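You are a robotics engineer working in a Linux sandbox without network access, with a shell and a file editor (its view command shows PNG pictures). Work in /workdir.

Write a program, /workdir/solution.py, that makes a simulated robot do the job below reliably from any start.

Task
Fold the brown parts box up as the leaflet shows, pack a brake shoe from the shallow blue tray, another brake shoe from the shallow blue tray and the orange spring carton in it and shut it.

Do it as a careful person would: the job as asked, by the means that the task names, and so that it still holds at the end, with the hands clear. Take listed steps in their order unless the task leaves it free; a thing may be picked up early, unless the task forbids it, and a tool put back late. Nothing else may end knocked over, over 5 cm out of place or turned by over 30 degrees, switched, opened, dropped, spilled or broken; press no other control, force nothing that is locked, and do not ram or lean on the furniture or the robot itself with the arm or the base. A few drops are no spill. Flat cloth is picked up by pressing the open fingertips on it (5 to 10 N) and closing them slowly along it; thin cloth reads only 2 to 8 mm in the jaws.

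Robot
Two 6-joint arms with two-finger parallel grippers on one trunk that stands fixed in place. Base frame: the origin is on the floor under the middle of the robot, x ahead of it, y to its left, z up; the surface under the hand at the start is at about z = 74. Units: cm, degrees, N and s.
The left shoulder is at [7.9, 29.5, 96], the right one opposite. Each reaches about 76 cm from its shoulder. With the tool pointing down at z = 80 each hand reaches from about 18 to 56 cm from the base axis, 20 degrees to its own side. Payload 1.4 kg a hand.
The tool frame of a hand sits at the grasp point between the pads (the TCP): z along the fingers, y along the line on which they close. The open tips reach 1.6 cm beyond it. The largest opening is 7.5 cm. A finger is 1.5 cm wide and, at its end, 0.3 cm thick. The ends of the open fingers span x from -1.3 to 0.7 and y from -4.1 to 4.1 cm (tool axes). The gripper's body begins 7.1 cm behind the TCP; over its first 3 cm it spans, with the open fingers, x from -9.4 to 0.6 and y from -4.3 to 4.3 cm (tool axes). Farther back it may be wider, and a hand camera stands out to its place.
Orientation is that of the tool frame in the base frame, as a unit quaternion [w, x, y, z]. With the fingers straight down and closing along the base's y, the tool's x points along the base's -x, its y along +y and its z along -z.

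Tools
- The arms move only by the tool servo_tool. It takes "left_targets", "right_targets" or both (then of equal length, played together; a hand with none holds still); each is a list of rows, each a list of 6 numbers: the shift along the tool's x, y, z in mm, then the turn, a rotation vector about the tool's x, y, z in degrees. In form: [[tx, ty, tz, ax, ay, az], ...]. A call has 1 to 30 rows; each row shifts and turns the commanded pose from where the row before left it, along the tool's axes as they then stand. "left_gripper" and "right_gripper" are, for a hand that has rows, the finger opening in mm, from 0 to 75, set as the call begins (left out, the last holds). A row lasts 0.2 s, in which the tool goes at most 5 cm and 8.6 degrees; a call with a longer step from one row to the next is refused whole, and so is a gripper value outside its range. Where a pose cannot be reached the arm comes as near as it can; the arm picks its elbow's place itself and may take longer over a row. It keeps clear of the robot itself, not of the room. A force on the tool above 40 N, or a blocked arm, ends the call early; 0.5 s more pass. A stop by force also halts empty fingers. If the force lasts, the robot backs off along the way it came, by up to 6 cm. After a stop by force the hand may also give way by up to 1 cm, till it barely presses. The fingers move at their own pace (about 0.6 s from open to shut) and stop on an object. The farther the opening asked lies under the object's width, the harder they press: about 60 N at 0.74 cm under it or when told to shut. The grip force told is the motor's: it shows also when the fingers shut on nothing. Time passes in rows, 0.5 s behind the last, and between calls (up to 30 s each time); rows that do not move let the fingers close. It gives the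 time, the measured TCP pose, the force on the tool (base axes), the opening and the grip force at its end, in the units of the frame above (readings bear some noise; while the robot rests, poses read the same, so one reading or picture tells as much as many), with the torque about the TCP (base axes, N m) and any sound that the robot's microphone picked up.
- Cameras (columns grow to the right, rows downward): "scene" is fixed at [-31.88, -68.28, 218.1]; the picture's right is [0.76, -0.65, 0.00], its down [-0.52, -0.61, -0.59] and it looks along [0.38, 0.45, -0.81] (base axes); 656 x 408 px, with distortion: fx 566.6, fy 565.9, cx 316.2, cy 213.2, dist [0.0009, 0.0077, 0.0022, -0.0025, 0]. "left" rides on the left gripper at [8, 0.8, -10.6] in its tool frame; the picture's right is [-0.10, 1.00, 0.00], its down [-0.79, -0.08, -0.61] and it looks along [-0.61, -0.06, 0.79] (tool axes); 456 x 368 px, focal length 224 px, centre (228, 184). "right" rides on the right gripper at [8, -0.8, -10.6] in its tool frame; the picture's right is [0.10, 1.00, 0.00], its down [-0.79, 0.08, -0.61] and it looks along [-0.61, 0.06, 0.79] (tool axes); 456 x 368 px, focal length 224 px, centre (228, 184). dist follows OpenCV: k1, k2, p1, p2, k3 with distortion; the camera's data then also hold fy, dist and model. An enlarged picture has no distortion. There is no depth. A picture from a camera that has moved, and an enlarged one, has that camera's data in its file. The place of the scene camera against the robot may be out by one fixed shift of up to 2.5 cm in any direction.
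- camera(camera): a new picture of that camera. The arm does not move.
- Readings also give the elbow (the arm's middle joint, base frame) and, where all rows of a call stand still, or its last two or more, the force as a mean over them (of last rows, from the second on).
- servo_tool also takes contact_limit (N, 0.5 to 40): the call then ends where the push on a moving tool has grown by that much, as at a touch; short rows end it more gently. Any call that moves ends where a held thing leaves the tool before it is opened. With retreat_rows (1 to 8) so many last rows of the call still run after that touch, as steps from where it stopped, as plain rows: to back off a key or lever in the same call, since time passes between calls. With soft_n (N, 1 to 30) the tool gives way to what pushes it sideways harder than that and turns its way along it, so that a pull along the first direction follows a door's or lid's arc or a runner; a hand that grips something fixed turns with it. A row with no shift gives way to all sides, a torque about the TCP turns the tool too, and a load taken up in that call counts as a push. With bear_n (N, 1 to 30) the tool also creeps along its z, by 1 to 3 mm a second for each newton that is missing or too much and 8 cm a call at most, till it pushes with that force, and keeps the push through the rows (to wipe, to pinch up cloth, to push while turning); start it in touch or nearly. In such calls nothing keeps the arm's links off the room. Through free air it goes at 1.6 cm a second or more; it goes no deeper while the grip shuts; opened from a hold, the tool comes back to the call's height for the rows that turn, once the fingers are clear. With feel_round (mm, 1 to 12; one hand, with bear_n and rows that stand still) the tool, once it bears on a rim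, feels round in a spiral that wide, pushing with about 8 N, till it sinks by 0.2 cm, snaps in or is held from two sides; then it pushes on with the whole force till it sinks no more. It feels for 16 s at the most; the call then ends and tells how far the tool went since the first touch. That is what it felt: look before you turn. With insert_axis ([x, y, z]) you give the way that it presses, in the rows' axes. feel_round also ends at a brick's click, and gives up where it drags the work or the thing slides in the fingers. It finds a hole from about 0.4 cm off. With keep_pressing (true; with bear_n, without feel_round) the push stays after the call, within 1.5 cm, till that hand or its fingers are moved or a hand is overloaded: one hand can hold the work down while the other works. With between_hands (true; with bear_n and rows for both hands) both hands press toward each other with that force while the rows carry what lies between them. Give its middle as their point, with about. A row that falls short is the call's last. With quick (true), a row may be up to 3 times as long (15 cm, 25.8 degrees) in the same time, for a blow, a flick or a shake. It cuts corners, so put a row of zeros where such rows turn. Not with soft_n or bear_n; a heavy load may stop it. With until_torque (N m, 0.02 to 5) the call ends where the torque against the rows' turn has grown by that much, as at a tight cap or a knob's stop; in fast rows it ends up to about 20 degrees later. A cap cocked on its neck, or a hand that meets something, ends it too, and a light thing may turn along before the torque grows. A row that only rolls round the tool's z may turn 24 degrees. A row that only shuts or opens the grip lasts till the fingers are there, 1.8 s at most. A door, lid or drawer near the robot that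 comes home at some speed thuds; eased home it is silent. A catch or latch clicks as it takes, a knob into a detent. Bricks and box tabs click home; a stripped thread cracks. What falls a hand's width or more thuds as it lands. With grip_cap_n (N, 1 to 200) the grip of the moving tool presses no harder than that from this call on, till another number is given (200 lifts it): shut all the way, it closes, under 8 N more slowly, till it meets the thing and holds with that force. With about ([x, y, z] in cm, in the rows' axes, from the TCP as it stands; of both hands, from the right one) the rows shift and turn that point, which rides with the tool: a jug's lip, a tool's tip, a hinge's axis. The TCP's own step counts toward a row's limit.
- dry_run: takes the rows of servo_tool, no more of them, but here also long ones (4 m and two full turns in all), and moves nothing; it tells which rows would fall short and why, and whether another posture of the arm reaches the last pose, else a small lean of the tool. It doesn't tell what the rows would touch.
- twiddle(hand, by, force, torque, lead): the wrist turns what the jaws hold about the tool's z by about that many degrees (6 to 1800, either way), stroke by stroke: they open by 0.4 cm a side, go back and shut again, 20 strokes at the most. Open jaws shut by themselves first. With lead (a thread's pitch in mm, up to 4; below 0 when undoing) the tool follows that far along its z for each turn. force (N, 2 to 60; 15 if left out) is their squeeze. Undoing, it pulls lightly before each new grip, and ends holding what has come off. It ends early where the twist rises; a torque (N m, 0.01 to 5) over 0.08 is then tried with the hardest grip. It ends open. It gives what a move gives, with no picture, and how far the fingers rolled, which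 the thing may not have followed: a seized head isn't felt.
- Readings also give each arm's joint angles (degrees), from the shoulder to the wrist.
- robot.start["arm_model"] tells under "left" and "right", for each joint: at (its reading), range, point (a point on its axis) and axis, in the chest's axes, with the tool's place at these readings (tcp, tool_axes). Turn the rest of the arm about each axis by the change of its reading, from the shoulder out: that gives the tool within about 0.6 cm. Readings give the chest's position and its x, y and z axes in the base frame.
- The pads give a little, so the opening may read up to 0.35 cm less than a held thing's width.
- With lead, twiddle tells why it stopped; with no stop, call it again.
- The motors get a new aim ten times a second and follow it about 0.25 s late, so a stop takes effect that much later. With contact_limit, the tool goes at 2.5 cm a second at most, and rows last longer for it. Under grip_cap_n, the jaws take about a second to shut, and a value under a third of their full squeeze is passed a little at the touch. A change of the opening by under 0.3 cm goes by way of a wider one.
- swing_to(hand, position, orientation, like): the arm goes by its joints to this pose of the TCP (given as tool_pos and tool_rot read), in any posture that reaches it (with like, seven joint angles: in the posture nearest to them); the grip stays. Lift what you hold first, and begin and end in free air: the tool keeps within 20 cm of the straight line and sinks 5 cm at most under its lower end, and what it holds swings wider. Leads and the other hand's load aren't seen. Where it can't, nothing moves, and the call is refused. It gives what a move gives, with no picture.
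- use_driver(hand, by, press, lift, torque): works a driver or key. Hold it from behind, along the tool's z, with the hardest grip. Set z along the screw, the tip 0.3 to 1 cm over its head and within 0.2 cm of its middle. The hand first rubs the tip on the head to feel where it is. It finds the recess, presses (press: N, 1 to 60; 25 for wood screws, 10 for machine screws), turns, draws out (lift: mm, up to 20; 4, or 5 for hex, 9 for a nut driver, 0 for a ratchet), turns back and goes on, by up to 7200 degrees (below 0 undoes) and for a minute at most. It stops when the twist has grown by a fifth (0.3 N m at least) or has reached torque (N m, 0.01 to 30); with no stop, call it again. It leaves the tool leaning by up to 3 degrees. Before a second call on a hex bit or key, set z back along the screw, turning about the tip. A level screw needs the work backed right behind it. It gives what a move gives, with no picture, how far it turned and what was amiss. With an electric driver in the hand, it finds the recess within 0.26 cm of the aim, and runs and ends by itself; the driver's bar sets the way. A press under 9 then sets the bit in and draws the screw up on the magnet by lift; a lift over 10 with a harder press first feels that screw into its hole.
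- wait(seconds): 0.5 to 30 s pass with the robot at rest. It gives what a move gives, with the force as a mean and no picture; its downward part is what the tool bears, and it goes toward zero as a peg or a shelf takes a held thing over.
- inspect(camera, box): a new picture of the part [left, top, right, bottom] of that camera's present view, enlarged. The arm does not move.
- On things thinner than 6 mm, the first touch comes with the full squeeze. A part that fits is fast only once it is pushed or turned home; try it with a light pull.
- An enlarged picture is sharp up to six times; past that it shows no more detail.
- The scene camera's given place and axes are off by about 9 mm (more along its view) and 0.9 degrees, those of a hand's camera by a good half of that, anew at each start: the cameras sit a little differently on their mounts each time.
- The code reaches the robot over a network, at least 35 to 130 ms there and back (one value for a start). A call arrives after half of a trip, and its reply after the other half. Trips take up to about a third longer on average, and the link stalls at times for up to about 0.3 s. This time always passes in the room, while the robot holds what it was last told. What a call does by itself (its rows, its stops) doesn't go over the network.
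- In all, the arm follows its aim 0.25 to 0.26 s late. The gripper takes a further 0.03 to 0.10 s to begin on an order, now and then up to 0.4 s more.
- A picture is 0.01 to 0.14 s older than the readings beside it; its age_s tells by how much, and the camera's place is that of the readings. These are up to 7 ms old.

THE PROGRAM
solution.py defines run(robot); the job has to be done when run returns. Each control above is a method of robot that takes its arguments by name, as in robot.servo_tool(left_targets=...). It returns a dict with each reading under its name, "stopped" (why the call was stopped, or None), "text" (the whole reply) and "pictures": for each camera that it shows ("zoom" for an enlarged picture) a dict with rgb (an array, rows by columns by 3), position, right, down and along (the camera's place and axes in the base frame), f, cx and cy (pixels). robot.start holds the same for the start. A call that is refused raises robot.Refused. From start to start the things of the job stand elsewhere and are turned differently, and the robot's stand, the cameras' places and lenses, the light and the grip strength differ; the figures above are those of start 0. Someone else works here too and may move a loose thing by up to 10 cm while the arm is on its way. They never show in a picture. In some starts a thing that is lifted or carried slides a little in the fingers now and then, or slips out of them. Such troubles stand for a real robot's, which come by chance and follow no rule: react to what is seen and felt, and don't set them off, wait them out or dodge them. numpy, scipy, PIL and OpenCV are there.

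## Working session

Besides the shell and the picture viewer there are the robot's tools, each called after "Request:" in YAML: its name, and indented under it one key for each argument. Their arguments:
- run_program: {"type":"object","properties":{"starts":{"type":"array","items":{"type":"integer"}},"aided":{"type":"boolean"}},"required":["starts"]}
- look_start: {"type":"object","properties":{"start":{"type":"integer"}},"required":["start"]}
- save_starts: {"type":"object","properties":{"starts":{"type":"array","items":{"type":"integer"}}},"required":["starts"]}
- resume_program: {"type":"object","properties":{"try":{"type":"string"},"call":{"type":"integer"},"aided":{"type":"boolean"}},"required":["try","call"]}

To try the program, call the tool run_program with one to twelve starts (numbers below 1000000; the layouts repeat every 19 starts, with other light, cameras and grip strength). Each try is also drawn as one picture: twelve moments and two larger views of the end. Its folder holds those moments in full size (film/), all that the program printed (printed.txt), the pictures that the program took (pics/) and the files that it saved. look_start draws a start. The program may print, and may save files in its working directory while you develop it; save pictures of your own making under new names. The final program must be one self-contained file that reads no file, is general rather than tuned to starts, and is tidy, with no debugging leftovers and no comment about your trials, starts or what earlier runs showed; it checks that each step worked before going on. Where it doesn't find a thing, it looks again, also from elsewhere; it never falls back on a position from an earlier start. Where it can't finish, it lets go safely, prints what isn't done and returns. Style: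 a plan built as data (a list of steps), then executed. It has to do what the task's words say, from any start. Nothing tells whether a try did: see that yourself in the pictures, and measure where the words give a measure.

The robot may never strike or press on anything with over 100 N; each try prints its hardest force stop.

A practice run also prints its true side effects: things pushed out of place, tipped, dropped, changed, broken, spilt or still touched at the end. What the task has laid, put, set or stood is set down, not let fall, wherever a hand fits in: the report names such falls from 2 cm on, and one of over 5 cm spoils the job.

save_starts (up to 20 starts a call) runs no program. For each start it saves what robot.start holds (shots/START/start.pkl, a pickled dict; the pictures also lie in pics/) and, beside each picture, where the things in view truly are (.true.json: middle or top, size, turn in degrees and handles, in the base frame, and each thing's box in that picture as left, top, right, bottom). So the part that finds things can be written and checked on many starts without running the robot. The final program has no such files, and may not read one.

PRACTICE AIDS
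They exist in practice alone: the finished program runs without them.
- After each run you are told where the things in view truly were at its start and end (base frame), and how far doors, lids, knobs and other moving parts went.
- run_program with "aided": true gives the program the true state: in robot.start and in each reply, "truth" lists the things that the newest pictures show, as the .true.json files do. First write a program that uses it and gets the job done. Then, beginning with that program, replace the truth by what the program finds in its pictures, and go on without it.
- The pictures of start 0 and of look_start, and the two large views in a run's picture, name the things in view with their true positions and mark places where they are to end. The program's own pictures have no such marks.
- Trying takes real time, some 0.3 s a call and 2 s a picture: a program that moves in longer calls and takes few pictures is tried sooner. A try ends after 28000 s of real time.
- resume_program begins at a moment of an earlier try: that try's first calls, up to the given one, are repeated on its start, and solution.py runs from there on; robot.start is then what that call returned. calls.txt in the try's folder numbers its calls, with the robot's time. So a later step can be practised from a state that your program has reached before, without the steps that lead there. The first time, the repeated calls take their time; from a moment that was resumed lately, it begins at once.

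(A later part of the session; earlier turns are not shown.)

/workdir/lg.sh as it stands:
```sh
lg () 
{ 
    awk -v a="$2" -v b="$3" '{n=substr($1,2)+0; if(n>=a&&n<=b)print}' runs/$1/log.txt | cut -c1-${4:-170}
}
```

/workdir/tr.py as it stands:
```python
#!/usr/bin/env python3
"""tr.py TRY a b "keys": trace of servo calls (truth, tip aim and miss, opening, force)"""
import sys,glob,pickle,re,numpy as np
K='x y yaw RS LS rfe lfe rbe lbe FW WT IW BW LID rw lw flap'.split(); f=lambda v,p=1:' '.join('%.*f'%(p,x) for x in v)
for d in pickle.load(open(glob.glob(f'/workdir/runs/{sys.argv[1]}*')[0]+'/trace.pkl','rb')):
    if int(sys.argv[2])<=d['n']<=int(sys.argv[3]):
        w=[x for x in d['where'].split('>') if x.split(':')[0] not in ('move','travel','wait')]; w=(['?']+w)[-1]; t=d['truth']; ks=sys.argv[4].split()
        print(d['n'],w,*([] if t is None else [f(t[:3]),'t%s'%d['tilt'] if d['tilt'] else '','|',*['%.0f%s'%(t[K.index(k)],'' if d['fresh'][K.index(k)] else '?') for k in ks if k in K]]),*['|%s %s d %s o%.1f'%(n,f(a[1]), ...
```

```bash
cd /workdir; for s in 76 78 82 84 86 87 91 92; do echo == $s; ./tr.py 094_start$s 400 900 "BW LID flap L R" | grep -E 'tuck:14(5[0-9]|4[6-9])|press:146[0-7]' | head -19 | cut -c1-150; done
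```

```text
== 76
644 tuck:1446 35.4 14.5 -2.8  | 90 69 54 |L -0.0 9.9 3.0 d -0.1 0.1 -0.1 o7.0 |R 0.0 -8.7 10.5 d -0.0 -0.1 -0.1 o3.4
645 tuck:1447 35.4 14.5 -2.8  | 90 69 55 |L 0.0 9.8 3.0 d -0.1 -0.1 0.0 o7.0 |R 0.0 -8.7 10.5 d -0.0 -0.1 -0.1 o3.4
646 tuck:1448 35.4 14.5 -2.8  | 90 71 64 |L 0.0 9.8 3.0 d -0.1 -0.2 0.0 o7.0 |R 0.0 -8.3 9.7 d -0.0 -0.3 -0.2 o3.4
647 tuck:1450 35.4 14.5 -2.8  | 90 71 64 |L 0.0 9.8 3.0 d -0.1 -0.1 0.0 o7.0 |R 0.0 -8.3 9.7 d -0.0 -0.4 -0.2 o3.4
648 tuck:1451 35.4 14.5 -2.8  | 90 72 85 |L 0.0 9.8 3.0 d -0.1 -0.1 0.0 o7.0 |R 0.0 -7.6 9.0 d -0.0 -0.6 -0.5 o3.4
649 tuck:1450 35.4 14.5 -2.8  | 90 72 85 |L 0.0 9.8 3.0 d -0.1 -0.1 0.0 o7.0 |R 0.0 -7.6 9.0 d -0.0 -0.6 -0.5 o3.4
650 tuck:1451 35.4 14.5 -2.8  | 90 72 85 |L 0.0 9.8 3.0 d -0.1 -0.1 0.0 o7.0 |R 0.0 -7.6 9.0 d 0.0 -0.6 -0.4 o3.4
651 tuck:1450 35.4 14.5 -2.8  | 90 72 85 |L 0.0 9.8 3.0 d -0.1 -0.1 0.0 o7.0 |R 0.0 -7.6 9.0 d 0.0 -0.6 -0.4 o3.4
652 tuck:1451 35.4 14.5 -2.8  | 90 72 89 |L 0.0 9.8 3.0 d -0.1 -0.1 0.0 o7.0 |R 0.0 -7.6 9.0 d 0.0 -0.4 -0.3 o3.4
653 tuck:1450 35.4 14.5 -2.8  | 90 72 89 |L 0.0 9.8 3.0 d -0.1 -0.1 0.0 o7.0 |R 0.0 -7.6 9.0 d 0.0 -0.4 -0.3 o3.4
654 tuck:1451 35.4 14.5 -2.8  | 90 72 91 |L 0.0 9.8 3.0 d -0.1 -0.1 0.0 o7.0 |R 0.0 -7.6 9.0 d 0.0 -0.3 -0.3 o3.4
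655 tuck:1450 35.4 14.5 -2.8  | 90 72 91 |L 0.0 9.8 3.0 d -0.1 -0.1 -0.0 o7.0 |R 0.0 -7.6 9.0 d 0.0 -0.3 -0.3 o3.4
656 tuck:1451 35.4 14.5 -2.8  | 90 71 94 |L 0.0 9.8 3.0 d -0.1 -0.1 -0.0 o7.0 |R 0.0 -7.6 9.0 d 0.0 -0.2 -0.2 o3.4
657 tuck:1454 35.4 14.5 -2.8  | 90 82 97 |L 0.0 9.8 3.0 d -0.1 -0.1 -0.0 o7.0 |R -0.0 -8.1 5.3 d -0.1 -0.1 0.1 o3.4
658 tuck:1455 35.4 14.5 -2.8  | 90 82 97 |L 0.0 9.8 3.0 d -0.1 -0.1 -0.0 o7.0 |R -0.0 -8.1 5.3 d -0.1 -0.0 0.1 o3.4
659 tuck:1456 35.4 14.5 -2.8  | 90 82 97 |L 0.0 9.8 3.0 d -0.1 -0.1 0.0 o7.0 |R -0.0 -8.1 5.3 d -0.1 -0.1 0.1 o3.4
660 tuck:1457 35.4 14.5 -2.8  | 87 85 91 |L -0.0 10.2 3.0 d -0.1 0.0 0.0 o7.0 |R -0.0 -8.1 5.3 d -0.1 -0.1 0.1 o3.4
661 press:1461 35.4 14.1 -3.4  | 87 86 91 |L -0.0 10.2 3.0 d -0.1 0.0 0.0 o7.0 |R -0.0 -5.5 7.7 d -0.3 -0.3 -0.5 o3.4
662 press:1462 35.2 13.9 -4.1  | 87 87 91 |L -0.0 10.2 3.0 d -0.1 0.0 0.0 o7.0 |R -0.0 -5.5 7.7 d -0.5 -0.4 -0.9 o5.4
== 78
556 tuck:1446 34.6 14.2 -3.1  | 90 69 52 |L 0.0 9.9 3.0 d 0.2 -0.1 -0.2 o7.0 |R 0.0 -8.7 10.5 d 0.0 0.2 0.2 o3.4
557 tuck:1447 34.6 14.2 -2.8  | 90 69 53 |L -0.0 9.9 3.0 d 0.2 -0.1 -0.2 o7.0 |R 0.0 -8.7 10.5 d 0.0 0.2 0.2 o3.4
558 tuck:1448 34.6 14.2 -2.8  | 90 71 63 |L -0.0 9.9 3.0 d 0.2 -0.1 -0.2 o7.0 |R -0.0 -8.3 9.7 d 0.0 -0.1 0.0 o3.4
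559 tuck:1450 34.6 14.2 -2.8  | 90 71 63 |L -0.0 9.9 3.0 d 0.2 -0.1 -0.2 o7.1 |R -0.0 -8.3 9.7 d 0.0 -0.1 0.1 o3.4
560 tuck:1451 34.6 14.2 -2.8  | 90 73 81 |L -0.0 9.9 3.0 d 0.2 -0.1 -0.2 o7.1 |R 0.0 -7.6 9.0 d 0.0 -0.6 -0.4 o3.4
561 tuck:1450 34.6 14.2 -2.8  | 90 73 81 |L -0.0 9.9 3.0 d 0.2 -0.1 -0.2 o7.1 |R 0.0 -7.6 9.0 d 0.0 -0.6 -0.4 o3.4
562 tuck:1451 34.6 14.2 -2.8  | 90 73 84 |L -0.0 9.9 3.0 d 0.2 -0.1 -0.2 o7.1 |R 0.0 -7.6 9.0 d 0.0 -0.5 -0.4 o3.4
563 tuck:1450 34.6 14.2 -2.8  | 90 73 84 |L -0.0 9.9 3.0 d 0.2 -0.1 -0.2 o7.1 |R 0.0 -7.6 9.0 d 0.0 -0.5 -0.4 o3.4
564 tuck:1451 34.6 14.2 -2.8  | 90 73 86 |L -0.0 9.9 3.0 d 0.2 -0.1 -0.2 o7.1 |R 0.0 -7.6 9.0 d 0.0 -0.4 -0.4 o3.4
565 tuck:1450 34.6 14.2 -2.8  | 90 73 87 |L -0.0 9.9 3.0 d 0.1 -0.1 -0.2 o7.0 |R 0.0 -7.6 9.0 d 0.0 -0.4 -0.4 o3.4
566 tuck:1451 34.6 14.2 -2.8  | 90 73 90 |L -0.0 9.9 3.0 d 0.1 -0.1 -0.2 o7.0 |R 0.0 -7.6 9.0 d 0.1 -0.3 -0.3 o3.4
567 tuck:1450 34.6 14.2 -2.8  | 90 73 90 |L -0.0 9.9 3.0 d 0.2 -0.0 -0.2 o7.0 |R 0.0 -7.6 9.0 d 0.1 -0.3 -0.3 o3.4
568 tuck:1451 34.6 14.2 -2.8  | 90 73 92 |L -0.0 9.9 3.0 d 0.2 -0.0 -0.2 o7.0 |R 0.0 -7.6 9.0 d 0.1 -0.3 -0.3 o3.4
569 tuck:1450 34.6 14.2 -2.8  | 90 73 92 |L -0.0 9.9 3.0 d 0.1 -0.0 -0.2 o7.0 |R 0.0 -7.6 9.0 d 0.0 -0.3 -0.3 o3.4
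570 tuck:1451 34.6 14.2 -2.8  | 90 72 96 |L -0.0 9.9 3.0 d 0.1 -0.0 -0.2 o7.0 |R 0.0 -7.6 9.0 d 0.0 -0.1 -0.1 o3.4
571 tuck:1454 34.6 14.2 -2.8  | 90 83 98 |L -0.0 9.9 3.0 d 0.1 -0.1 -0.2 o7.0 |R -0.0 -8.1 5.3 d 0.0 0.0 0.2 o3.4
572 tuck:1455 34.6 14.2 -2.8  | 90 83 98 |L -0.0 9.9 3.0 d 0.2 -0.0 -0.1 o7.0 |R -0.0 -8.1 5.3 d 0.0 0.0 0.2 o3.4
573 tuck:1456 34.6 14.2 -2.8  | 90 84 97 |L -0.0 9.9 3.0 d 0.2 -0.0 -0.1 o7.0 |R -0.0 -8.1 5.3 d 0.1 -0.1 0.2 o3.4
574 tuck:1457 34.6 14.2 -2.8  | 87 87 91 |L 0.0 10.2 3.0 d 0.2 0.0 -0.1 o7.0 |R -0.0 -8.1 5.3 d 0.1 -0.1 0.2 o3.4
== 82
550 tuck:1446 34.8 15.5 -2.2  | 89 70 56 |L -0.0 9.9 3.0 d -0.1 0.2 -0.1 o7.0 |R 0.0 -8.7 10.5 d 0.1 -0.2 -0.3 o3.4
551 tuck:1447 34.8 15.5 -2.2  | 89 70 57 |L 0.0 9.8 3.0 d -0.1 0.1 0.1 o7.0 |R 0.0 -8.7 10.5 d 0.1 -0.2 -0.3 o3.4
552 tuck:1448 34.8 15.5 -2.2  | 89 71 69 |L 0.0 9.8 3.0 d -0.1 0.1 0.1 o7.0 |R 0.0 -8.3 9.7 d 0.1 -0.3 -0.3 o3.4
553 tuck:1450 34.8 15.5 -2.2  | 89 71 69 |L 0.0 9.8 3.0 d -0.1 0.1 0.1 o7.0 |R 0.0 -8.3 9.7 d 0.1 -0.3 -0.3 o3.4
554 tuck:1451 34.8 15.5 -2.2  | 89 72 89 |L 0.0 9.8 3.0 d -0.1 0.1 0.1 o7.0 |R 0.0 -7.6 9.0 d 0.1 -0.4 -0.5 o3.4
555 tuck:1450 34.8 15.5 -2.2  | 89 72 89 |L 0.0 9.8 3.0 d -0.1 0.1 0.1 o7.0 |R 0.0 -7.6 9.0 d 0.1 -0.4 -0.5 o3.4
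556 tuck:1451 34.8 15.5 -2.2  | 89 72 90 |L 0.0 9.8 3.0 d -0.1 0.1 0.1 o7.0 |R 0.0 -7.6 9.0 d 0.1 -0.4 -0.5 o3.4
557 tuck:1450 34.8 15.5 -2.2  | 89 72 90 |L 0.0 9.8 3.0 d -0.1 0.1 0.1 o7.0 |R 0.0 -7.6 9.0 d 0.1 -0.4 -0.5 o3.4
558 tuck:1451 34.8 15.5 -2.2  | 89 72 91 |L 0.0 9.8 3.0 d -0.1 0.1 0.1 o7.0 |R 0.0 -7.6 9.0 d 0.1 -0.3 -0.5 o3.4
559 tuck:1450 34.8 15.5 -2.2  | 89 72 91 |L 0.0 9.8 3.0 d -0.1 0.1 0.1 o7.0 |R 0.0 -7.6 9.0 d 0.1 -0.3 -0.5 o3.4
560 tuck:1451 34.8 15.5 -2.2  | 89 72 94 |L 0.0 9.8 3.0 d -0.1 0.1 0.1 o7.0 |R 0.0 -7.6 9.0 d 0.1 -0.2 -0.5 o3.4
561 tuck:1450 34.8 15.5 -2.2  | 89 72 94 |L 0.0 9.8 3.0 d -0.1 0.1 0.1 o7.0 |R 0.0 -7.6 9.0 d 0.1 -0.2 -0.5 o3.4
562 tuck:1451 34.8 15.5 -2.2  | 89 72 97 |L 0.0 9.8 3.0 d -0.1 0.1 0.1 o7.0 |R 0.0 -7.6 9.0 d 0.1 -0.1 -0.4 o3.4
563 tuck:1454 34.8 15.5 -1.9  | 89 81 99 |L 0.0 9.8 3.0 d -0.1 0.1 0.1 o7.0 |R 0.0 -8.1 5.3 d 0.0 0.1 -0.0 o3.4
564 tuck:1455 34.8 15.5 -1.9  | 89 81 99 |L 0.0 9.8 3.0 d -0.1 0.1 0.1 o7.0 |R 0.0 -8.1 5.3 d 0.0 0.1 -0.0 o3.4
565 tuck:1456 34.8 15.5 -1.9  | 89 82 99 |L 0.0 9.8 3.0 d -0.1 0.1 0.1 o7.0 |R 0.0 -8.1 5.3 d 0.2 -0.0 -0.0 o3.4
566 tuck:1457 34.8 15.5 -2.2  | 87 84 94 |L -0.0 10.2 3.0 d 0.0 0.2 0.2 o7.0 |R 0.0 -8.1 5.3 d 0.2 -0.0 -0.0 o3.4
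567 press:1461 34.8 15.1 -2.8  | 87 86 91 |L -0.0 10.2 3.0 d 0.1 0.2 0.2 o7.0 |R -0.0 -5.5 7.7 d -0.1 -0.2 -0.7 o3.4
568 press:1462 34.6 15.0 -3.8  | 87 88 90 |L -0.0 10.2 3.0 d 0.1 0.2 0.2 o7.0 |R -0.0 -5.5 7.7 d -0.4 -0.5 -1.2 o5.4
== 84
609 tuck:1446 34.9 13.7 -3.1  | 90 69 54 |L 0.0 9.9 3.0 d -0.1 -0.1 -0.0 o7.0 |R 0.0 -8.7 10.5 d 0.2 -0.2 -0.2 o3.4
610 tuck:1447 34.9 13.7 -3.1  | 90 69 56 |L -0.0 9.8 3.0 d -0.1 -0.2 -0.0 o7.0 |R 0.0 -8.7 10.5 d 0.2 -0.2 -0.2 o3.4
611 tuck:1448 34.9 13.7 -2.8  | 90 70 64 |L -0.0 9.8 3.0 d -0.1 -0.2 -0.1 o7.0 |R 0.0 -8.3 9.7 d 0.2 -0.5 -0.3 o3.4
612 tuck:1450 34.9 13.7 -2.8  | 90 70 65 |L -0.0 9.8 3.0 d -0.1 -0.1 -0.1 o7.0 |R 0.0 -8.3 9.7 d 0.2 -0.5 -0.4 o3.4
613 tuck:1451 34.9 13.7 -2.8  | 90 72 84 |L -0.0 9.8 3.0 d -0.1 -0.1 -0.1 o7.0 |R 0.0 -7.6 9.0 d 0.2 -0.7 -0.5 o3.4
614 tuck:1450 34.9 13.7 -2.8  | 90 72 84 |L -0.0 9.8 3.0 d -0.1 -0.1 -0.1 o7.0 |R 0.0 -7.6 9.0 d 0.2 -0.7 -0.5 o3.4
615 tuck:1451 34.9 13.7 -2.8  | 90 72 86 |L -0.0 9.8 3.0 d -0.1 -0.1 -0.1 o7.0 |R 0.0 -7.6 9.0 d 0.2 -0.6 -0.5 o3.4
616 tuck:1450 34.9 13.7 -2.8  | 90 72 86 |L -0.0 9.8 3.0 d -0.1 -0.1 -0.1 o7.0 |R 0.0 -7.6 9.0 d 0.2 -0.6 -0.5 o3.4
617 tuck:1451 34.9 13.7 -2.8  | 90 71 90 |L -0.0 9.8 3.0 d -0.1 -0.1 -0.1 o7.0 |R 0.0 -7.6 9.0 d 0.2 -0.4 -0.4 o3.4
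618 tuck:1450 34.9 13.7 -2.8  | 90 71 90 |L -0.0 9.8 3.0 d -0.1 -0.1 -0.1 o7.0 |R 0.0 -7.6 9.0 d 0.2 -0.4 -0.4 o3.4
619 tuck:1451 34.9 13.7 -2.8  | 90 71 91 |L -0.0 9.8 3.0 d -0.1 -0.1 -0.1 o7.0 |R 0.0 -7.6 9.0 d 0.2 -0.4 -0.4 o3.4
620 tuck:1450 34.9 13.7 -2.8  | 90 71 92 |L -0.0 9.8 3.0 d -0.1 -0.1 -0.0 o7.0 |R 0.0 -7.6 9.0 d 0.2 -0.4 -0.3 o3.4
621 tuck:1451 34.9 13.7 -2.8  | 90 70 96 |L -0.0 9.8 3.0 d -0.1 -0.1 -0.1 o7.0 |R 0.0 -7.6 9.0 d 0.2 -0.2 -0.2 o3.4
622 tuck:1454 34.9 13.7 -2.8  | 90 82 99 |L -0.0 9.8 3.0 d -0.2 -0.1 -0.0 o7.0 |R 0.0 -8.1 5.3 d 0.1 -0.1 0.0 o3.4
623 tuck:1455 34.9 13.7 -2.8  | 90 82 99 |L -0.0 9.8 3.0 d -0.1 -0.1 -0.0 o7.0 |R 0.0 -8.1 5.3 d 0.1 -0.1 0.1 o3.4
624 tuck:1456 34.9 13.7 -2.8  | 90 82 99 |L -0.0 9.8 3.0 d -0.1 -0.1 -0.0 o7.0 |R 0.0 -8.1 5.3 d 0.2 -0.2 0.0 o3.4
625 tuck:1457 34.9 13.7 -2.8  | 87 85 91 |L -0.0 10.2 3.0 d -0.2 -0.1 0.0 o7.0 |R 0.0 -8.1 5.3 d 0.1 -0.1 0.1 o3.4
626 press:1461 34.9 13.3 -3.5  | 87 86 91 |L -0.0 10.2 3.0 d -0.2 -0.1 0.0 o7.0 |R -0.0 -5.5 7.7 d -0.1 -0.4 -0.6 o3.4
627 press:1462 34.7 13.1 -4.1  | 87 88 90 |L -0.0 10.2 3.0 d -0.2 -0.1 0.0 o7.0 |R -0.0 -5.5 7.7 d -0.5 -0.7 -1.1 o5.4
== 86
565 tuck:1446 35.5 14.6 -2.5  | 90 70 56 |L -0.0 9.9 3.0 d -0.1 0.1 -0.1 o7.0 |R -0.0 -8.7 10.5 d -0.0 -0.1 -0.2 o3.4
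566 tuck:1447 35.5 14.6 -2.5  | 90 69 57 |L -0.0 9.8 3.0 d -0.2 -0.0 -0.0 o7.0 |R -0.0 -8.7 10.5 d -0.0 -0.1 -0.2 o3.4
567 tuck:1448 35.5 14.6 -2.5  | 90 70 67 |L -0.0 9.8 3.0 d -0.2 -0.0 -0.0 o7.0 |R -0.0 -8.3 9.7 d -0.0 -0.3 -0.2 o3.4
568 tuck:1450 35.5 14.6 -2.5  | 90 70 68 |L -0.0 9.8 3.0 d -0.2 -0.0 -0.0 o7.0 |R -0.0 -8.3 9.7 d -0.0 -0.3 -0.3 o3.4
569 tuck:1451 35.5 14.6 -2.5  | 90 71 86 |L -0.0 9.8 3.0 d -0.2 -0.0 -0.0 o7.0 |R 0.0 -7.6 9.0 d -0.0 -0.6 -0.4 o3.4
570 tuck:1450 35.5 14.6 -2.5  | 90 72 86 |L -0.0 9.8 3.0 d -0.2 -0.0 -0.1 o7.0 |R 0.0 -7.6 9.0 d -0.0 -0.6 -0.4 o3.4
571 tuck:1451 35.5 14.6 -2.5  | 90 72 89 |L -0.0 9.8 3.0 d -0.2 -0.0 -0.1 o7.0 |R 0.0 -7.6 9.0 d -0.0 -0.5 -0.5 o3.4
572 tuck:1450 35.5 14.6 -2.5  | 90 72 89 |L -0.0 9.8 3.0 d -0.2 -0.0 -0.0 o7.0 |R 0.0 -7.6 9.0 d -0.0 -0.5 -0.5 o3.4
573 tuck:1451 35.5 14.6 -2.5  | 90 72 91 |L -0.0 9.8 3.0 d -0.2 -0.0 -0.0 o7.0 |R 0.0 -7.6 9.0 d -0.0 -0.3 -0.4 o3.4
574 tuck:1450 35.5 14.6 -2.5  | 90 72 91 |L -0.0 9.8 3.0 d -0.2 -0.0 -0.1 o7.0 |R 0.0 -7.6 9.0 d -0.0 -0.3 -0.4 o3.4
575 tuck:1451 35.5 14.6 -2.5  | 90 71 95 |L -0.0 9.8 3.0 d -0.2 -0.0 -0.1 o7.0 |R 0.0 -7.6 9.0 d -0.0 -0.2 -0.3 o3.4
576 tuck:1454 35.5 14.6 -2.5  | 90 82 96 |L -0.0 9.8 3.0 d -0.2 -0.0 -0.1 o7.0 |R 0.0 -8.1 5.3 d -0.0 -0.0 0.2 o3.4
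577 tuck:1455 35.5 14.6 -2.5  | 90 82 96 |L -0.0 9.8 3.0 d -0.2 0.0 -0.0 o7.0 |R 0.0 -8.1 5.3 d -0.0 -0.0 0.2 o3.4
578 tuck:1456 35.5 14.6 -2.5  | 89 82 95 |L -0.0 9.8 3.0 d -0.2 0.0 -0.0 o7.0 |R 0.0 -8.1 5.3 d 0.0 -0.0 0.2 o3.4
579 tuck:1457 35.5 14.6 -2.5  | 87 85 91 |L 0.0 10.2 3.0 d -0.2 0.1 -0.0 o7.0 |R 0.0 -8.1 5.3 d 0.0 -0.0 0.2 o3.4
580 press:1461 35.5 14.4 -2.8  | 87 86 91 |L 0.0 10.2 3.0 d -0.2 0.1 -0.0 o7.0 |R 0.0 -5.5 7.7 d -0.1 -0.1 -0.5 o3.4
581 press:1462 35.5 14.3 -2.8  | 87 87 91 |L 0.0 10.2 3.0 d -0.2 0.1 -0.0 o7.0 |R 0.0 -5.5 7.7 d -0.4 -0.3 -0.9 o5.4
582 press:1463 35.5 14.3 -2.8  | 88 94 85 |L 0.0 10.2 3.0 d -0.2 0.1 -0.0 o7.0 |R -0.0 -5.7 5.4 d -0.6 -0.7 -0.6 o5.4
583 press:1464 35.5 14.3 -2.8  | 88 95 84 |L 0.0 10.2 3.0 d -0.2 0.1 -0.0 o7.0 |R -0.0 -5.7 5.4 d -0.6 -0.7 -0.7 o5.5
== 87
599 tuck:1446 37.8 14.6 -2.2  | 90 68 53 |L 0.0 9.9 3.0 d -0.1 0.0 -0.0 o7.0 |R 0.0 -8.8 10.6 d -0.0 -0.1 0.1 o3.4
600 tuck:1447 37.8 14.5 -2.2  | 90 68 54 |L -0.0 9.8 3.0 d -0.2 -0.3 0.1 o7.0 |R 0.0 -8.8 10.6 d -0.0 -0.1 0.1 o3.4
601 tuck:1448 37.8 14.5 -2.2  | 90 69 68 |L -0.0 9.8 3.0 d -0.2 -0.3 0.1 o7.0 |R 0.0 -8.3 9.7 d -0.0 -0.3 0.1 o3.4
602 tuck:1450 37.8 14.5 -2.2  | 90 69 68 |L -0.0 9.8 3.0 d -0.2 -0.3 0.1 o7.0 |R 0.0 -8.3 9.7 d 0.0 -0.3 0.1 o3.4
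603 tuck:1451 37.8 14.6 -2.2  | 90 71 84 |L -0.0 9.8 3.0 d -0.2 -0.2 0.1 o7.0 |R 0.0 -7.6 9.0 d 0.0 -0.6 -0.1 o3.4
604 tuck:1450 37.8 14.6 -2.2  | 90 71 84 |L -0.0 9.8 3.0 d -0.2 -0.2 0.1 o7.0 |R 0.0 -7.6 9.0 d 0.0 -0.6 -0.1 o3.4
605 tuck:1451 37.8 14.6 -2.2  | 90 71 88 |L -0.0 9.8 3.0 d -0.2 -0.2 0.1 o7.0 |R 0.0 -7.6 9.0 d -0.0 -0.5 -0.1 o3.4
606 tuck:1450 37.7 14.6 -2.2  | 90 71 88 |L -0.0 9.8 3.0 d -0.2 -0.2 0.1 o7.0 |R 0.0 -7.6 9.0 d -0.0 -0.5 -0.1 o3.4
607 tuck:1451 37.7 14.6 -2.2  | 90 71 90 |L -0.0 9.8 3.0 d -0.2 -0.2 0.1 o7.0 |R 0.0 -7.6 9.0 d -0.0 -0.4 -0.1 o3.4
608 tuck:1454 37.8 14.6 -2.2  | 87 79 90 |L -0.0 9.8 3.0 d -0.2 0.1 0.1 o7.0 |R -0.0 -8.1 5.3 d 0.1 0.1 2.2 o3.4
609 tuck:1455 37.8 14.6 -2.2  | 86 79 89 |L -0.0 9.8 3.0 d -0.2 0.1 0.1 o7.0 |R -0.0 -8.1 5.3 d 0.1 0.1 2.2 o3.4
610 tuck:1456 37.8 14.6 -1.9  | 86 80 87 |L -0.0 9.8 3.0 d -0.2 0.2 0.1 o7.0 |R -0.0 -8.1 5.3 d 0.3 -0.2 1.5 o3.5
611 tuck:1457 37.8 14.6 -1.9  | 86 80 87 |L 0.0 10.2 3.0 d -0.2 0.1 0.1 o7.0 |R -0.0 -8.1 5.3 d 0.3 -0.2 1.5 o3.5
612 press:1461 37.8 14.7 -1.9  | 86 80 87 |L 0.0 10.2 3.0 d -0.2 0.1 0.1 o7.0 |R -0.0 -5.5 7.7 d 0.4 0.6 1.2 o3.4
613 press:1462 37.8 14.7 -1.9  | 90 82 52 |L 0.0 10.2 3.0 d -0.2 0.1 0.1 o7.0 |R -0.0 -5.5 7.7 d -0.3 -0.6 -0.4 o5.4
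614 press:1463 37.8 14.7 -1.9  | 90 87 39 |L 0.0 10.2 3.0 d -0.2 0.1 0.1 o7.0 |R 0.0 -5.7 5.4 d -0.5 -0.4 0.8 o5.4
615 press:1464 37.8 14.7 -1.9  | 90 87 39 |L 0.0 10.2 3.0 d -0.2 0.1 0.1 o7.0 |R 0.0 -5.7 5.4 d -0.5 -0.4 0.9 o5.4
616 press:1465 38.4 14.4 1.5  | 85 70 59 |L 0.0 10.2 3.0 d -0.2 0.1 0.1 o7.0 |R 4.0 -3.5 12.8 d -0.4 -0.5 0.0 o5.4
617 press:1467 38.4 14.4 1.5  | 85 70 59 |L -0.0 16.0 16.0 d -0.2 0.0 -0.0 o7.0 |R 4.0 -3.5 12.8 d -0.3 -0.5 0.1 o5.4
== 91
542 tuck:1446 33.8 15.6 -1.6  | 90 69 53 |L 0.0 9.9 3.0 d -0.1 0.2 -0.1 o7.0 |R -0.0 -8.6 10.4 d 0.1 0.1 -0.0 o3.4
543 tuck:1447 33.8 15.6 -1.6  | 90 69 54 |L 0.0 9.8 3.0 d -0.1 0.0 -0.1 o7.0 |R -0.0 -8.6 10.4 d 0.0 0.1 -0.0 o3.4
544 tuck:1448 33.8 15.6 -1.6  | 90 70 65 |L 0.0 9.8 3.0 d -0.2 0.0 -0.1 o7.0 |R 0.0 -8.3 9.7 d 0.0 -0.1 -0.1 o3.4
545 tuck:1450 33.8 15.6 -1.6  | 90 70 65 |L 0.0 9.8 3.0 d -0.2 0.0 -0.1 o7.0 |R 0.0 -8.3 9.7 d 0.0 -0.1 -0.1 o3.4
546 tuck:1451 33.8 15.6 -1.6  | 90 72 84 |L 0.0 9.8 3.0 d -0.2 0.0 -0.1 o7.0 |R 0.0 -7.6 9.0 d 0.0 -0.4 -0.4 o3.4
547 tuck:1450 33.8 15.6 -1.6  | 90 72 84 |L 0.0 9.8 3.0 d -0.2 0.0 -0.1 o7.0 |R 0.0 -7.6 9.0 d 0.0 -0.4 -0.4 o3.4
548 tuck:1451 33.8 15.6 -1.5  | 90 72 86 |L 0.0 9.8 3.0 d -0.2 0.0 -0.1 o7.0 |R 0.0 -7.6 9.0 d 0.0 -0.3 -0.4 o3.4
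549 tuck:1450 33.8 15.6 -1.5  | 90 72 86 |L 0.0 9.8 3.0 d -0.2 0.1 -0.1 o7.0 |R 0.0 -7.6 9.0 d 0.0 -0.3 -0.4 o3.4
550 tuck:1451 33.8 15.6 -1.5  | 90 72 89 |L 0.0 9.8 3.0 d -0.2 0.1 -0.1 o7.0 |R 0.0 -7.6 9.0 d 0.0 -0.2 -0.4 o3.4
551 tuck:1450 33.8 15.6 -1.5  | 90 72 89 |L 0.0 9.8 3.0 d -0.2 0.1 -0.1 o7.0 |R 0.0 -7.6 9.0 d 0.0 -0.2 -0.4 o3.4
552 tuck:1451 33.8 15.6 -1.5  | 90 72 92 |L 0.0 9.8 3.0 d -0.2 0.1 -0.1 o7.0 |R 0.0 -7.6 9.0 d 0.1 -0.1 -0.3 o3.4
553 tuck:1454 33.8 15.7 -1.3  | 88 82 93 |L 0.0 9.8 3.0 d -0.2 0.3 -0.1 o7.0 |R 0.0 -8.1 5.3 d 0.0 0.2 0.4 o3.4
554 tuck:1455 33.8 15.7 -1.5  | 88 81 94 |L 0.0 9.8 3.0 d -0.1 0.2 -0.1 o7.0 |R 0.0 -8.1 5.3 d 0.0 0.2 0.4 o3.4
555 tuck:1456 33.8 15.6 -1.5  | 88 82 93 |L 0.0 9.8 3.0 d -0.1 0.2 -0.1 o7.0 |R 0.0 -8.1 5.3 d 0.0 0.1 0.1 o3.4
556 tuck:1457 33.8 15.6 -1.5  | 87 84 92 |L -0.0 10.2 3.0 d -0.1 0.2 -0.1 o7.0 |R 0.0 -8.1 5.3 d -0.0 0.1 0.1 o3.4
557 press:1461 33.8 15.5 -1.6  | 87 86 91 |L -0.0 10.2 3.0 d -0.1 0.2 -0.1 o7.0 |R -0.0 -5.5 7.7 d -0.2 -0.1 -0.6 o3.4
558 press:1462 33.8 15.5 -1.6  | 87 87 91 |L -0.0 10.2 3.0 d -0.1 0.2 -0.1 o7.0 |R -0.0 -5.5 7.7 d -0.3 -0.0 -0.7 o5.4
559 press:1463 33.8 15.4 -1.9  | 88 94 84 |L -0.0 10.2 3.0 d -0.1 0.2 -0.1 o7.0 |R 0.0 -5.7 5.4 d -0.6 -0.7 -0.7 o5.4
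560 press:1464 33.8 15.4 -1.8  | 88 95 84 |L -0.0 10.2 3.0 d -0.1 0.2 -0.1 o7.0 |R 0.0 -5.7 5.4 d -0.7 -0.6 -0.7 o5.5
== 92
541 tuck:1446 34.9 14.5 -2.5  | 90 70 55 |L -0.0 9.9 3.0 d -0.2 0.2 -0.1 o7.0 |R -0.0 -8.7 10.5 d -0.1 -0.1 -0.2 o3.4
542 tuck:1447 34.9 14.5 -2.5  | 90 70 55 |L 0.0 9.8 3.0 d -0.2 -0.2 -0.0 o7.0 |R -0.0 -8.7 10.5 d -0.1 -0.1 -0.2 o3.4
543 tuck:1448 34.9 14.5 -2.5  | 90 71 64 |L 0.0 9.8 3.0 d -0.2 -0.2 -0.0 o7.0 |R -0.0 -8.3 9.7 d -0.1 -0.3 -0.2 o3.4
544 tuck:1450 34.9 14.5 -2.5  | 90 71 64 |L 0.0 9.8 3.0 d -0.3 -0.2 -0.0 o7.0 |R -0.0 -8.3 9.7 d -0.1 -0.3 -0.2 o3.4
545 tuck:1451 34.9 14.5 -2.5  | 89 72 85 |L 0.0 9.8 3.0 d -0.3 -0.2 -0.0 o7.0 |R -0.0 -7.6 9.0 d -0.1 -0.5 -0.3 o3.4
546 tuck:1450 34.9 14.5 -2.5  | 89 72 85 |L 0.0 9.8 3.0 d -0.2 -0.2 -0.0 o7.0 |R -0.0 -7.6 9.0 d -0.1 -0.5 -0.3 o3.4
547 tuck:1451 34.9 14.5 -2.5  | 89 72 87 |L 0.0 9.8 3.0 d -0.2 -0.2 -0.0 o7.0 |R -0.0 -7.6 9.0 d -0.1 -0.4 -0.3 o3.4
548 tuck:1450 34.9 14.6 -2.5  | 89 72 87 |L 0.0 9.8 3.0 d -0.2 -0.2 -0.0 o7.0 |R -0.0 -7.6 9.0 d -0.1 -0.4 -0.3 o3.4
549 tuck:1451 34.9 14.6 -2.5  | 89 72 88 |L 0.0 9.8 3.0 d -0.2 -0.2 -0.0 o7.0 |R -0.0 -7.6 9.0 d -0.1 -0.3 -0.3 o3.4
550 tuck:1454 34.9 14.6 -2.5  | 86 79 90 |L 0.0 9.8 3.0 d -0.2 0.2 -0.1 o7.0 |R -0.0 -8.1 5.3 d -0.0 0.3 1.9 o3.4
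551 tuck:1455 34.9 14.6 -2.2  | 86 80 90 |L 0.0 9.8 3.0 d -0.2 0.2 -0.0 o7.0 |R -0.0 -8.1 5.3 d 0.0 0.2 1.3 o3.4
552 tuck:1456 34.9 14.6 -2.2  | 86 80 90 |L 0.0 9.8 3.0 d -0.2 0.2 -0.0 o7.0 |R -0.0 -8.1 5.3 d 0.1 0.1 1.3 o3.4
553 tuck:1457 34.9 14.6 -2.2  | 86 80 90 |L -0.0 10.2 3.0 d -0.1 0.1 -0.0 o7.0 |R -0.0 -8.1 5.3 d 0.0 0.2 1.3 o3.4
554 press:1461 35.0 14.7 -2.2  | 86 80 90 |L -0.0 10.2 3.0 d -0.1 0.1 -0.0 o7.0 |R -0.0 -5.5 7.7 d 0.2 0.6 1.1 o3.4
555 press:1462 35.0 14.7 -2.2  | 86 80 89 |L -0.0 10.2 3.0 d -0.1 0.1 -0.0 o7.0 |R -0.0 -5.5 7.7 d 0.3 0.8 1.1 o5.5
556 press:1463 35.0 14.7 -2.2  | 86 80 89 |L -0.0 10.2 3.0 d -0.1 0.1 -0.0 o7.0 |R -0.0 -5.8 5.4 d 0.8 2.2 3.0 o5.4
557 press:1464 35.0 14.7 -2.2  | 86 80 89 |L -0.0 10.2 3.0 d -0.1 0.1 -0.0 o7.0 |R -0.0 -5.8 5.4 d 0.8 2.2 3.0 o5.4
558 press:1465 35.0 14.8 -2.2  | 86 80 90 |L -0.0 10.2 3.0 d -0.1 0.1 -0.0 o7.0 |R 4.0 -3.5 12.8 d -3.3 0.1 -4.2 o5.4
559 press:1465 35.0 14.6 -2.7  | 86 80 89 |L -0.0 10.2 3.0 d -0.1 0.1 -0.0 o7.0 |R 4.0 -3.5 12.8 d -0.1 -0.2 -0.3 o5.4
```

```bash
cd /workdir; ./tr.py 094_start87 589 598 "BW LID flap" | cut -c1-150;  ./tr.py 094_start87 616 690 "BW LID flap" | grep -v 'tuck:145[01]' | cut -c1-130; . ./lg.sh; lg 094_start87 616 690 230
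```

```text
590 go_over_lid:1342 37.7 14.5 -2.1  | 38 1? 51 |L 0.0 37.3 17.7 d -0.1 -0.0 0.0 o0.0
591 go_behind_lid:1350 37.7 14.5 -1.8  | 38? 1 51 |L 1.0 26.5 10.4 d -0.1 -0.0 0.0 o0.0
592 lower:1431 37.8 14.6 -2.2  | 38? 1 51 |R 0.0 -9.5 3.5 d -0.0 -0.1 0.2 o0.0
593 lower:1432 37.8 14.6 -2.0  | 90 8 51 |L 1.0 8.2 15.2 d -0.3 -0.3 -0.1 o0.0
594 lower:1435 37.8 14.6 -2.3  | 90 67 51 |L 1.0 -2.0 10.4 d -0.5 0.3 -0.5 o0.0
595 tuck:1442 37.8 14.6 -2.4  | 90 67 51 |R 0.0 -13.5 14.5 d -0.2 -0.0 0.1 o0.0
596 tuck:1443 37.8 14.5 -2.3  | 90 67 51 |R -0.0 -8.8 11.0 d 0.1 -0.1 0.2 o3.4
597 tuck:1444 37.8 14.6 -2.5  | 90 68 53 |R 0.0 -8.8 10.6 d 0.0 -0.1 0.1 o3.4
598 tuck:1445 37.8 14.6 -2.2  | 90 68 53 |L 0.0 11.5 3.0 d -0.1 -0.0 -0.0 o7.0
616 press:1465 38.4 14.4 1.5  | 85 70 59 |R 4.0 -3.5 12.8 d -0.4 -0.5 0.0 o5.4
617 press:1467 38.4 14.4 1.5  | 85 70 59 |L -0.0 16.0 16.0 d -0.2 0.0 -0.0 o7.0
618 watch:836 38.5 14.4 1.4  | 49 50 53 |R -6.5 -28.0 20.0 d -0.2 -0.0 -0.1 o7.5
619 press:1469 38.5 14.4 1.4  | 49 50 53
622 go_over_lid:1342 38.5 14.4 1.5  | 49 50 53 |L -0.0 13.4 27.8 d -0.1 -0.0 0.2 o0.0
623 go_behind_lid:1350 38.5 14.4 1.4  | 49 50 53 |L 1.0 12.0 19.2 d -0.1 -0.0 0.1 o0.0
624 lower:1431 38.5 14.4 1.4  | 49? 50 53 |R -0.0 -9.5 3.5 d -0.1 -0.2 0.3 o0.0
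625 lower:1432 39.5 14.0 -5.0  | 64 60 53 |L 1.0 1.8 12.1 d 3.1 2.3 2.1 o0.0
626 lower:1435 42.3 12.8 -23.2  | 64? 59 53 |L 1.0 -2.0 10.4 d 7.2 2.9 3.8 o0.0
627 tuck:1442 39.1 6.4 -17.5  | 67 58 52 |R 0.0 -13.5 14.5 d 0.0 -0.3 -0.0 o0.0
628 tuck:1443 39.1 6.4 -17.5  | 62 60 91 |R -0.0 -7.9 10.1 d 0.2 -1.8 -0.9 o3.4
629 tuck:1444 39.1 6.4 -17.5  | 62 60 97 |R -0.0 -7.9 9.8 d 0.3 -1.6 -0.9 o3.4
630 tuck:1445 38.4 5.1 -7.6  | 52 52 55 |L 0.0 11.5 3.0 d -0.1 0.0 -0.0 o7.0
631 tuck:1446 38.4 5.1 -7.6  | 52 52 55 |L 0.0 9.9 3.0 d -0.1 -0.1 0.0 o7.0
632 tuck:1447 38.4 5.1 -7.6  | 52 52 55 |L 0.0 9.8 3.0 d -0.2 -0.5 0.2 o7.0
633 tuck:1448 38.4 5.1 -7.6  | 52 52 55 |R 0.0 -8.3 9.7 d -0.3 0.1 -0.1 o3.4
636 tuck:1454 38.4 5.1 -7.6  | 52 52 55? |R 0.0 -8.1 5.3 d -1.1 0.1 -0.6 o3.4
637 tuck:1455 38.4 5.1 -7.6  | 52 52 55? |L 0.0 9.8 3.0 d -0.2 -0.7 0.3 o7.0
638 tuck:1456 38.4 5.1 -7.6  | 52 52 55? |R 0.0 -8.1 5.3 d -1.1 -1.0 -1.6 o3.4
639 tuck:1457 38.4 5.1 -7.6  | 52 52 55? |L 0.0 10.2 3.0 d -0.3 -0.2 0.1 o7.0
640 press:1461 38.4 5.1 -7.6  | 52 52 55? |R -0.0 -5.5 7.7 d -0.7 -1.1 -1.3 o3.4
641 press:1462 38.4 5.1 -7.6  | 52 52 55? |R -0.0 -5.5 7.7 d -0.9 -1.3 -1.8 o5.4
642 press:1463 38.4 5.1 -7.6  | 52 52 55? |R -0.0 -5.8 5.4 d -0.9 -1.4 -1.1 o5.4
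643 press:1464 38.4 5.1 -7.6  | 52 52 55? |R -0.0 -5.8 5.4 d -1.0 -1.4 -1.1 o5.3
644 press:1465 38.4 5.1 -7.6  | 50 50 54 |R 4.0 -3.7 12.8 d 0.0 -0.2 0.2 o5.4
645 press:1467 38.4 5.1 -7.6  | 50 50 54 |L -0.0 16.0 16.0 d -0.0 -0.2 -0.1 o7.0
646 watch:836 38.4 5.1 -7.5  | 48 49 54 |R -8.5 -27.5 20.0 d -0.0 -0.1 0.1 o7.5
647 press:1469 38.4 5.1 -7.5  | 48 49 54
650 go_over_lid:1342 38.4 5.1 -7.5  | 48 49 54 |L 0.0 9.7 26.8 d -0.1 0.0 0.0 o0.0
651 go_behind_lid:1350 38.4 5.1 -7.6  | 51 50 54 |L 1.0 9.6 18.9 d -0.2 0.2 -0.0 o0.0
652 lower:1431 38.4 5.1 -7.6  | 51? 50 54 |R -0.0 -9.5 3.5 d 0.2 -0.2 0.2 o0.0
653 lower:1432 39.8 4.2 -16.5  | 65 59 54 |L 1.0 0.7 10.7 d 4.3 2.8 3.4 o0.0
654 lower:1435 39.3 4.5 -14.9  | 86 71 54 |L 1.0 -2.0 10.4 d -0.4 0.3 -0.5 o0.0
655 tuck:1442 39.3 4.5 -15.0  | 86 72 54 |R -0.0 -13.5 14.5 d 0.0 0.0 -0.1 o0.0
656 tuck:1443 39.3 4.6 -14.9  | 85 72 68 |R 0.0 -7.9 10.1 d 0.1 -0.7 -0.2 o3.4
657 tuck:1444 39.4 5.0 -15.0  | 85? 74 68 |R 0.0 -7.9 9.8 d 0.1 -0.5 -0.2 o3.4
658 tuck:1445 39.4 5.0 -14.9  | 85 74 68 |L -0.0 11.5 3.0 d -0.1 -0.1 0.0 o7.0
659 tuck:1446 39.4 5.0 -14.9  | 87 72 71 |L 0.0 9.9 3.0 d -0.1 0.8 -0.1 o7.0
660 tuck:1447 39.4 5.0 -14.9  | 90 68 78 |L -0.0 9.8 3.0 d -0.2 0.6 -0.0 o7.0
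661 tuck:1448 39.4 5.0 -14.9  | 90 68 75 |R -0.0 -8.3 9.7 d 0.0 -0.2 -0.2 o3.4
670 tuck:1454 39.3 4.6 -13.3  | 89 82 101 |R 0.0 -8.1 5.3 d 0.0 -0.1 -0.0 o3.4
671 tuck:1455 39.3 4.6 -13.3  | 89 82 101 |L -0.0 9.8 3.0 d -0.5 0.2 -0.1 o7.0
672 tuck:1456 39.3 4.6 -13.3  | 89 82 101 |R 0.0 -8.1 5.3 d 0.1 -0.2 0.0 o3.4
673 tuck:1457 39.3 4.6 -13.3  | 87 84 97 |L 0.0 10.2 3.0 d -0.4 0.1 -0.1 o7.0
674 press:1461 39.3 4.6 -13.5  | 87 85 91 |R -0.0 -5.5 7.7 d -0.1 -0.3 -0.3 o3.4
675 press:1462 39.2 4.6 -13.5  | 87 86 91 |R -0.0 -5.5 7.7 d -0.3 -0.1 -0.5 o5.4
676 press:1463 39.2 4.5 -13.5  | 88 94 86 |R 0.0 -5.8 5.4 d -0.4 -0.6 -0.5 o5.4
677 press:1464 39.2 4.5 -13.5  | 88 94 86 |R 0.0 -5.8 5.4 d -0.3 -0.7 -0.6 o5.4
678 press:1465 39.2 4.5 -13.5  | 88 94 85 |R 4.0 -3.2 12.8 d -0.0 -0.2 0.2 o5.4
679 press:1467 39.2 4.5 -13.4  | 88 94 85 |L -0.0 16.0 16.0 d -0.0 0.2 0.1 o7.0
680 watch:836 39.2 4.5 -13.5  | 88 94 85 |R -5.4 -19.2 20.0 d -0.2 -0.3 0.0 o7.5
681 press:1469 39.2 4.5 -13.5  | 88 94 85
[621]   LOOK FAILED [38.6 14.8 -2.3] e[ 0.1  0.4 -3.7] BW=88(+39) LID=93(+43) flap=86(+33) q0.98,0.37,182
[621]   look [39.1 14.7  0.9] e[ 0.6  0.3 -0.5] BW=52(+3) LID=48(-2) flap=86(+33) q0.98,0.80,322
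[649]   LOOK FAILED [39.1 14.7  0.9] e[0.7 9.6 8.4] BW=88(+40) LID=93(+44) lw=91(+4) flap=86(+32) q0.56,0.26,132
[649]   look [38.9  5.3 -7.6] e[ 0.5  0.2 -0.1] BW=51(+2) LID=58(+9) lw=91(+4) flap=86(+32) q0.94,0.73,222
[683]   look [ 39.8   4.7 -13.5] e[0.6 0.2 0. ] lbe=81(-8) BW=87 LID=91(-4) q0.99,0.97,625
[683] ALL DONE
[684] END [ 39.2   4.5 -13.5] t0 RS=90 LS=90 rfe=90 lfe=90 rbe?=90 lbe?=90 FW=90 WT=85 IW=94 BW=88 LID=94 rw?=88 lw=88 flap?=85 t=1340/1659
```

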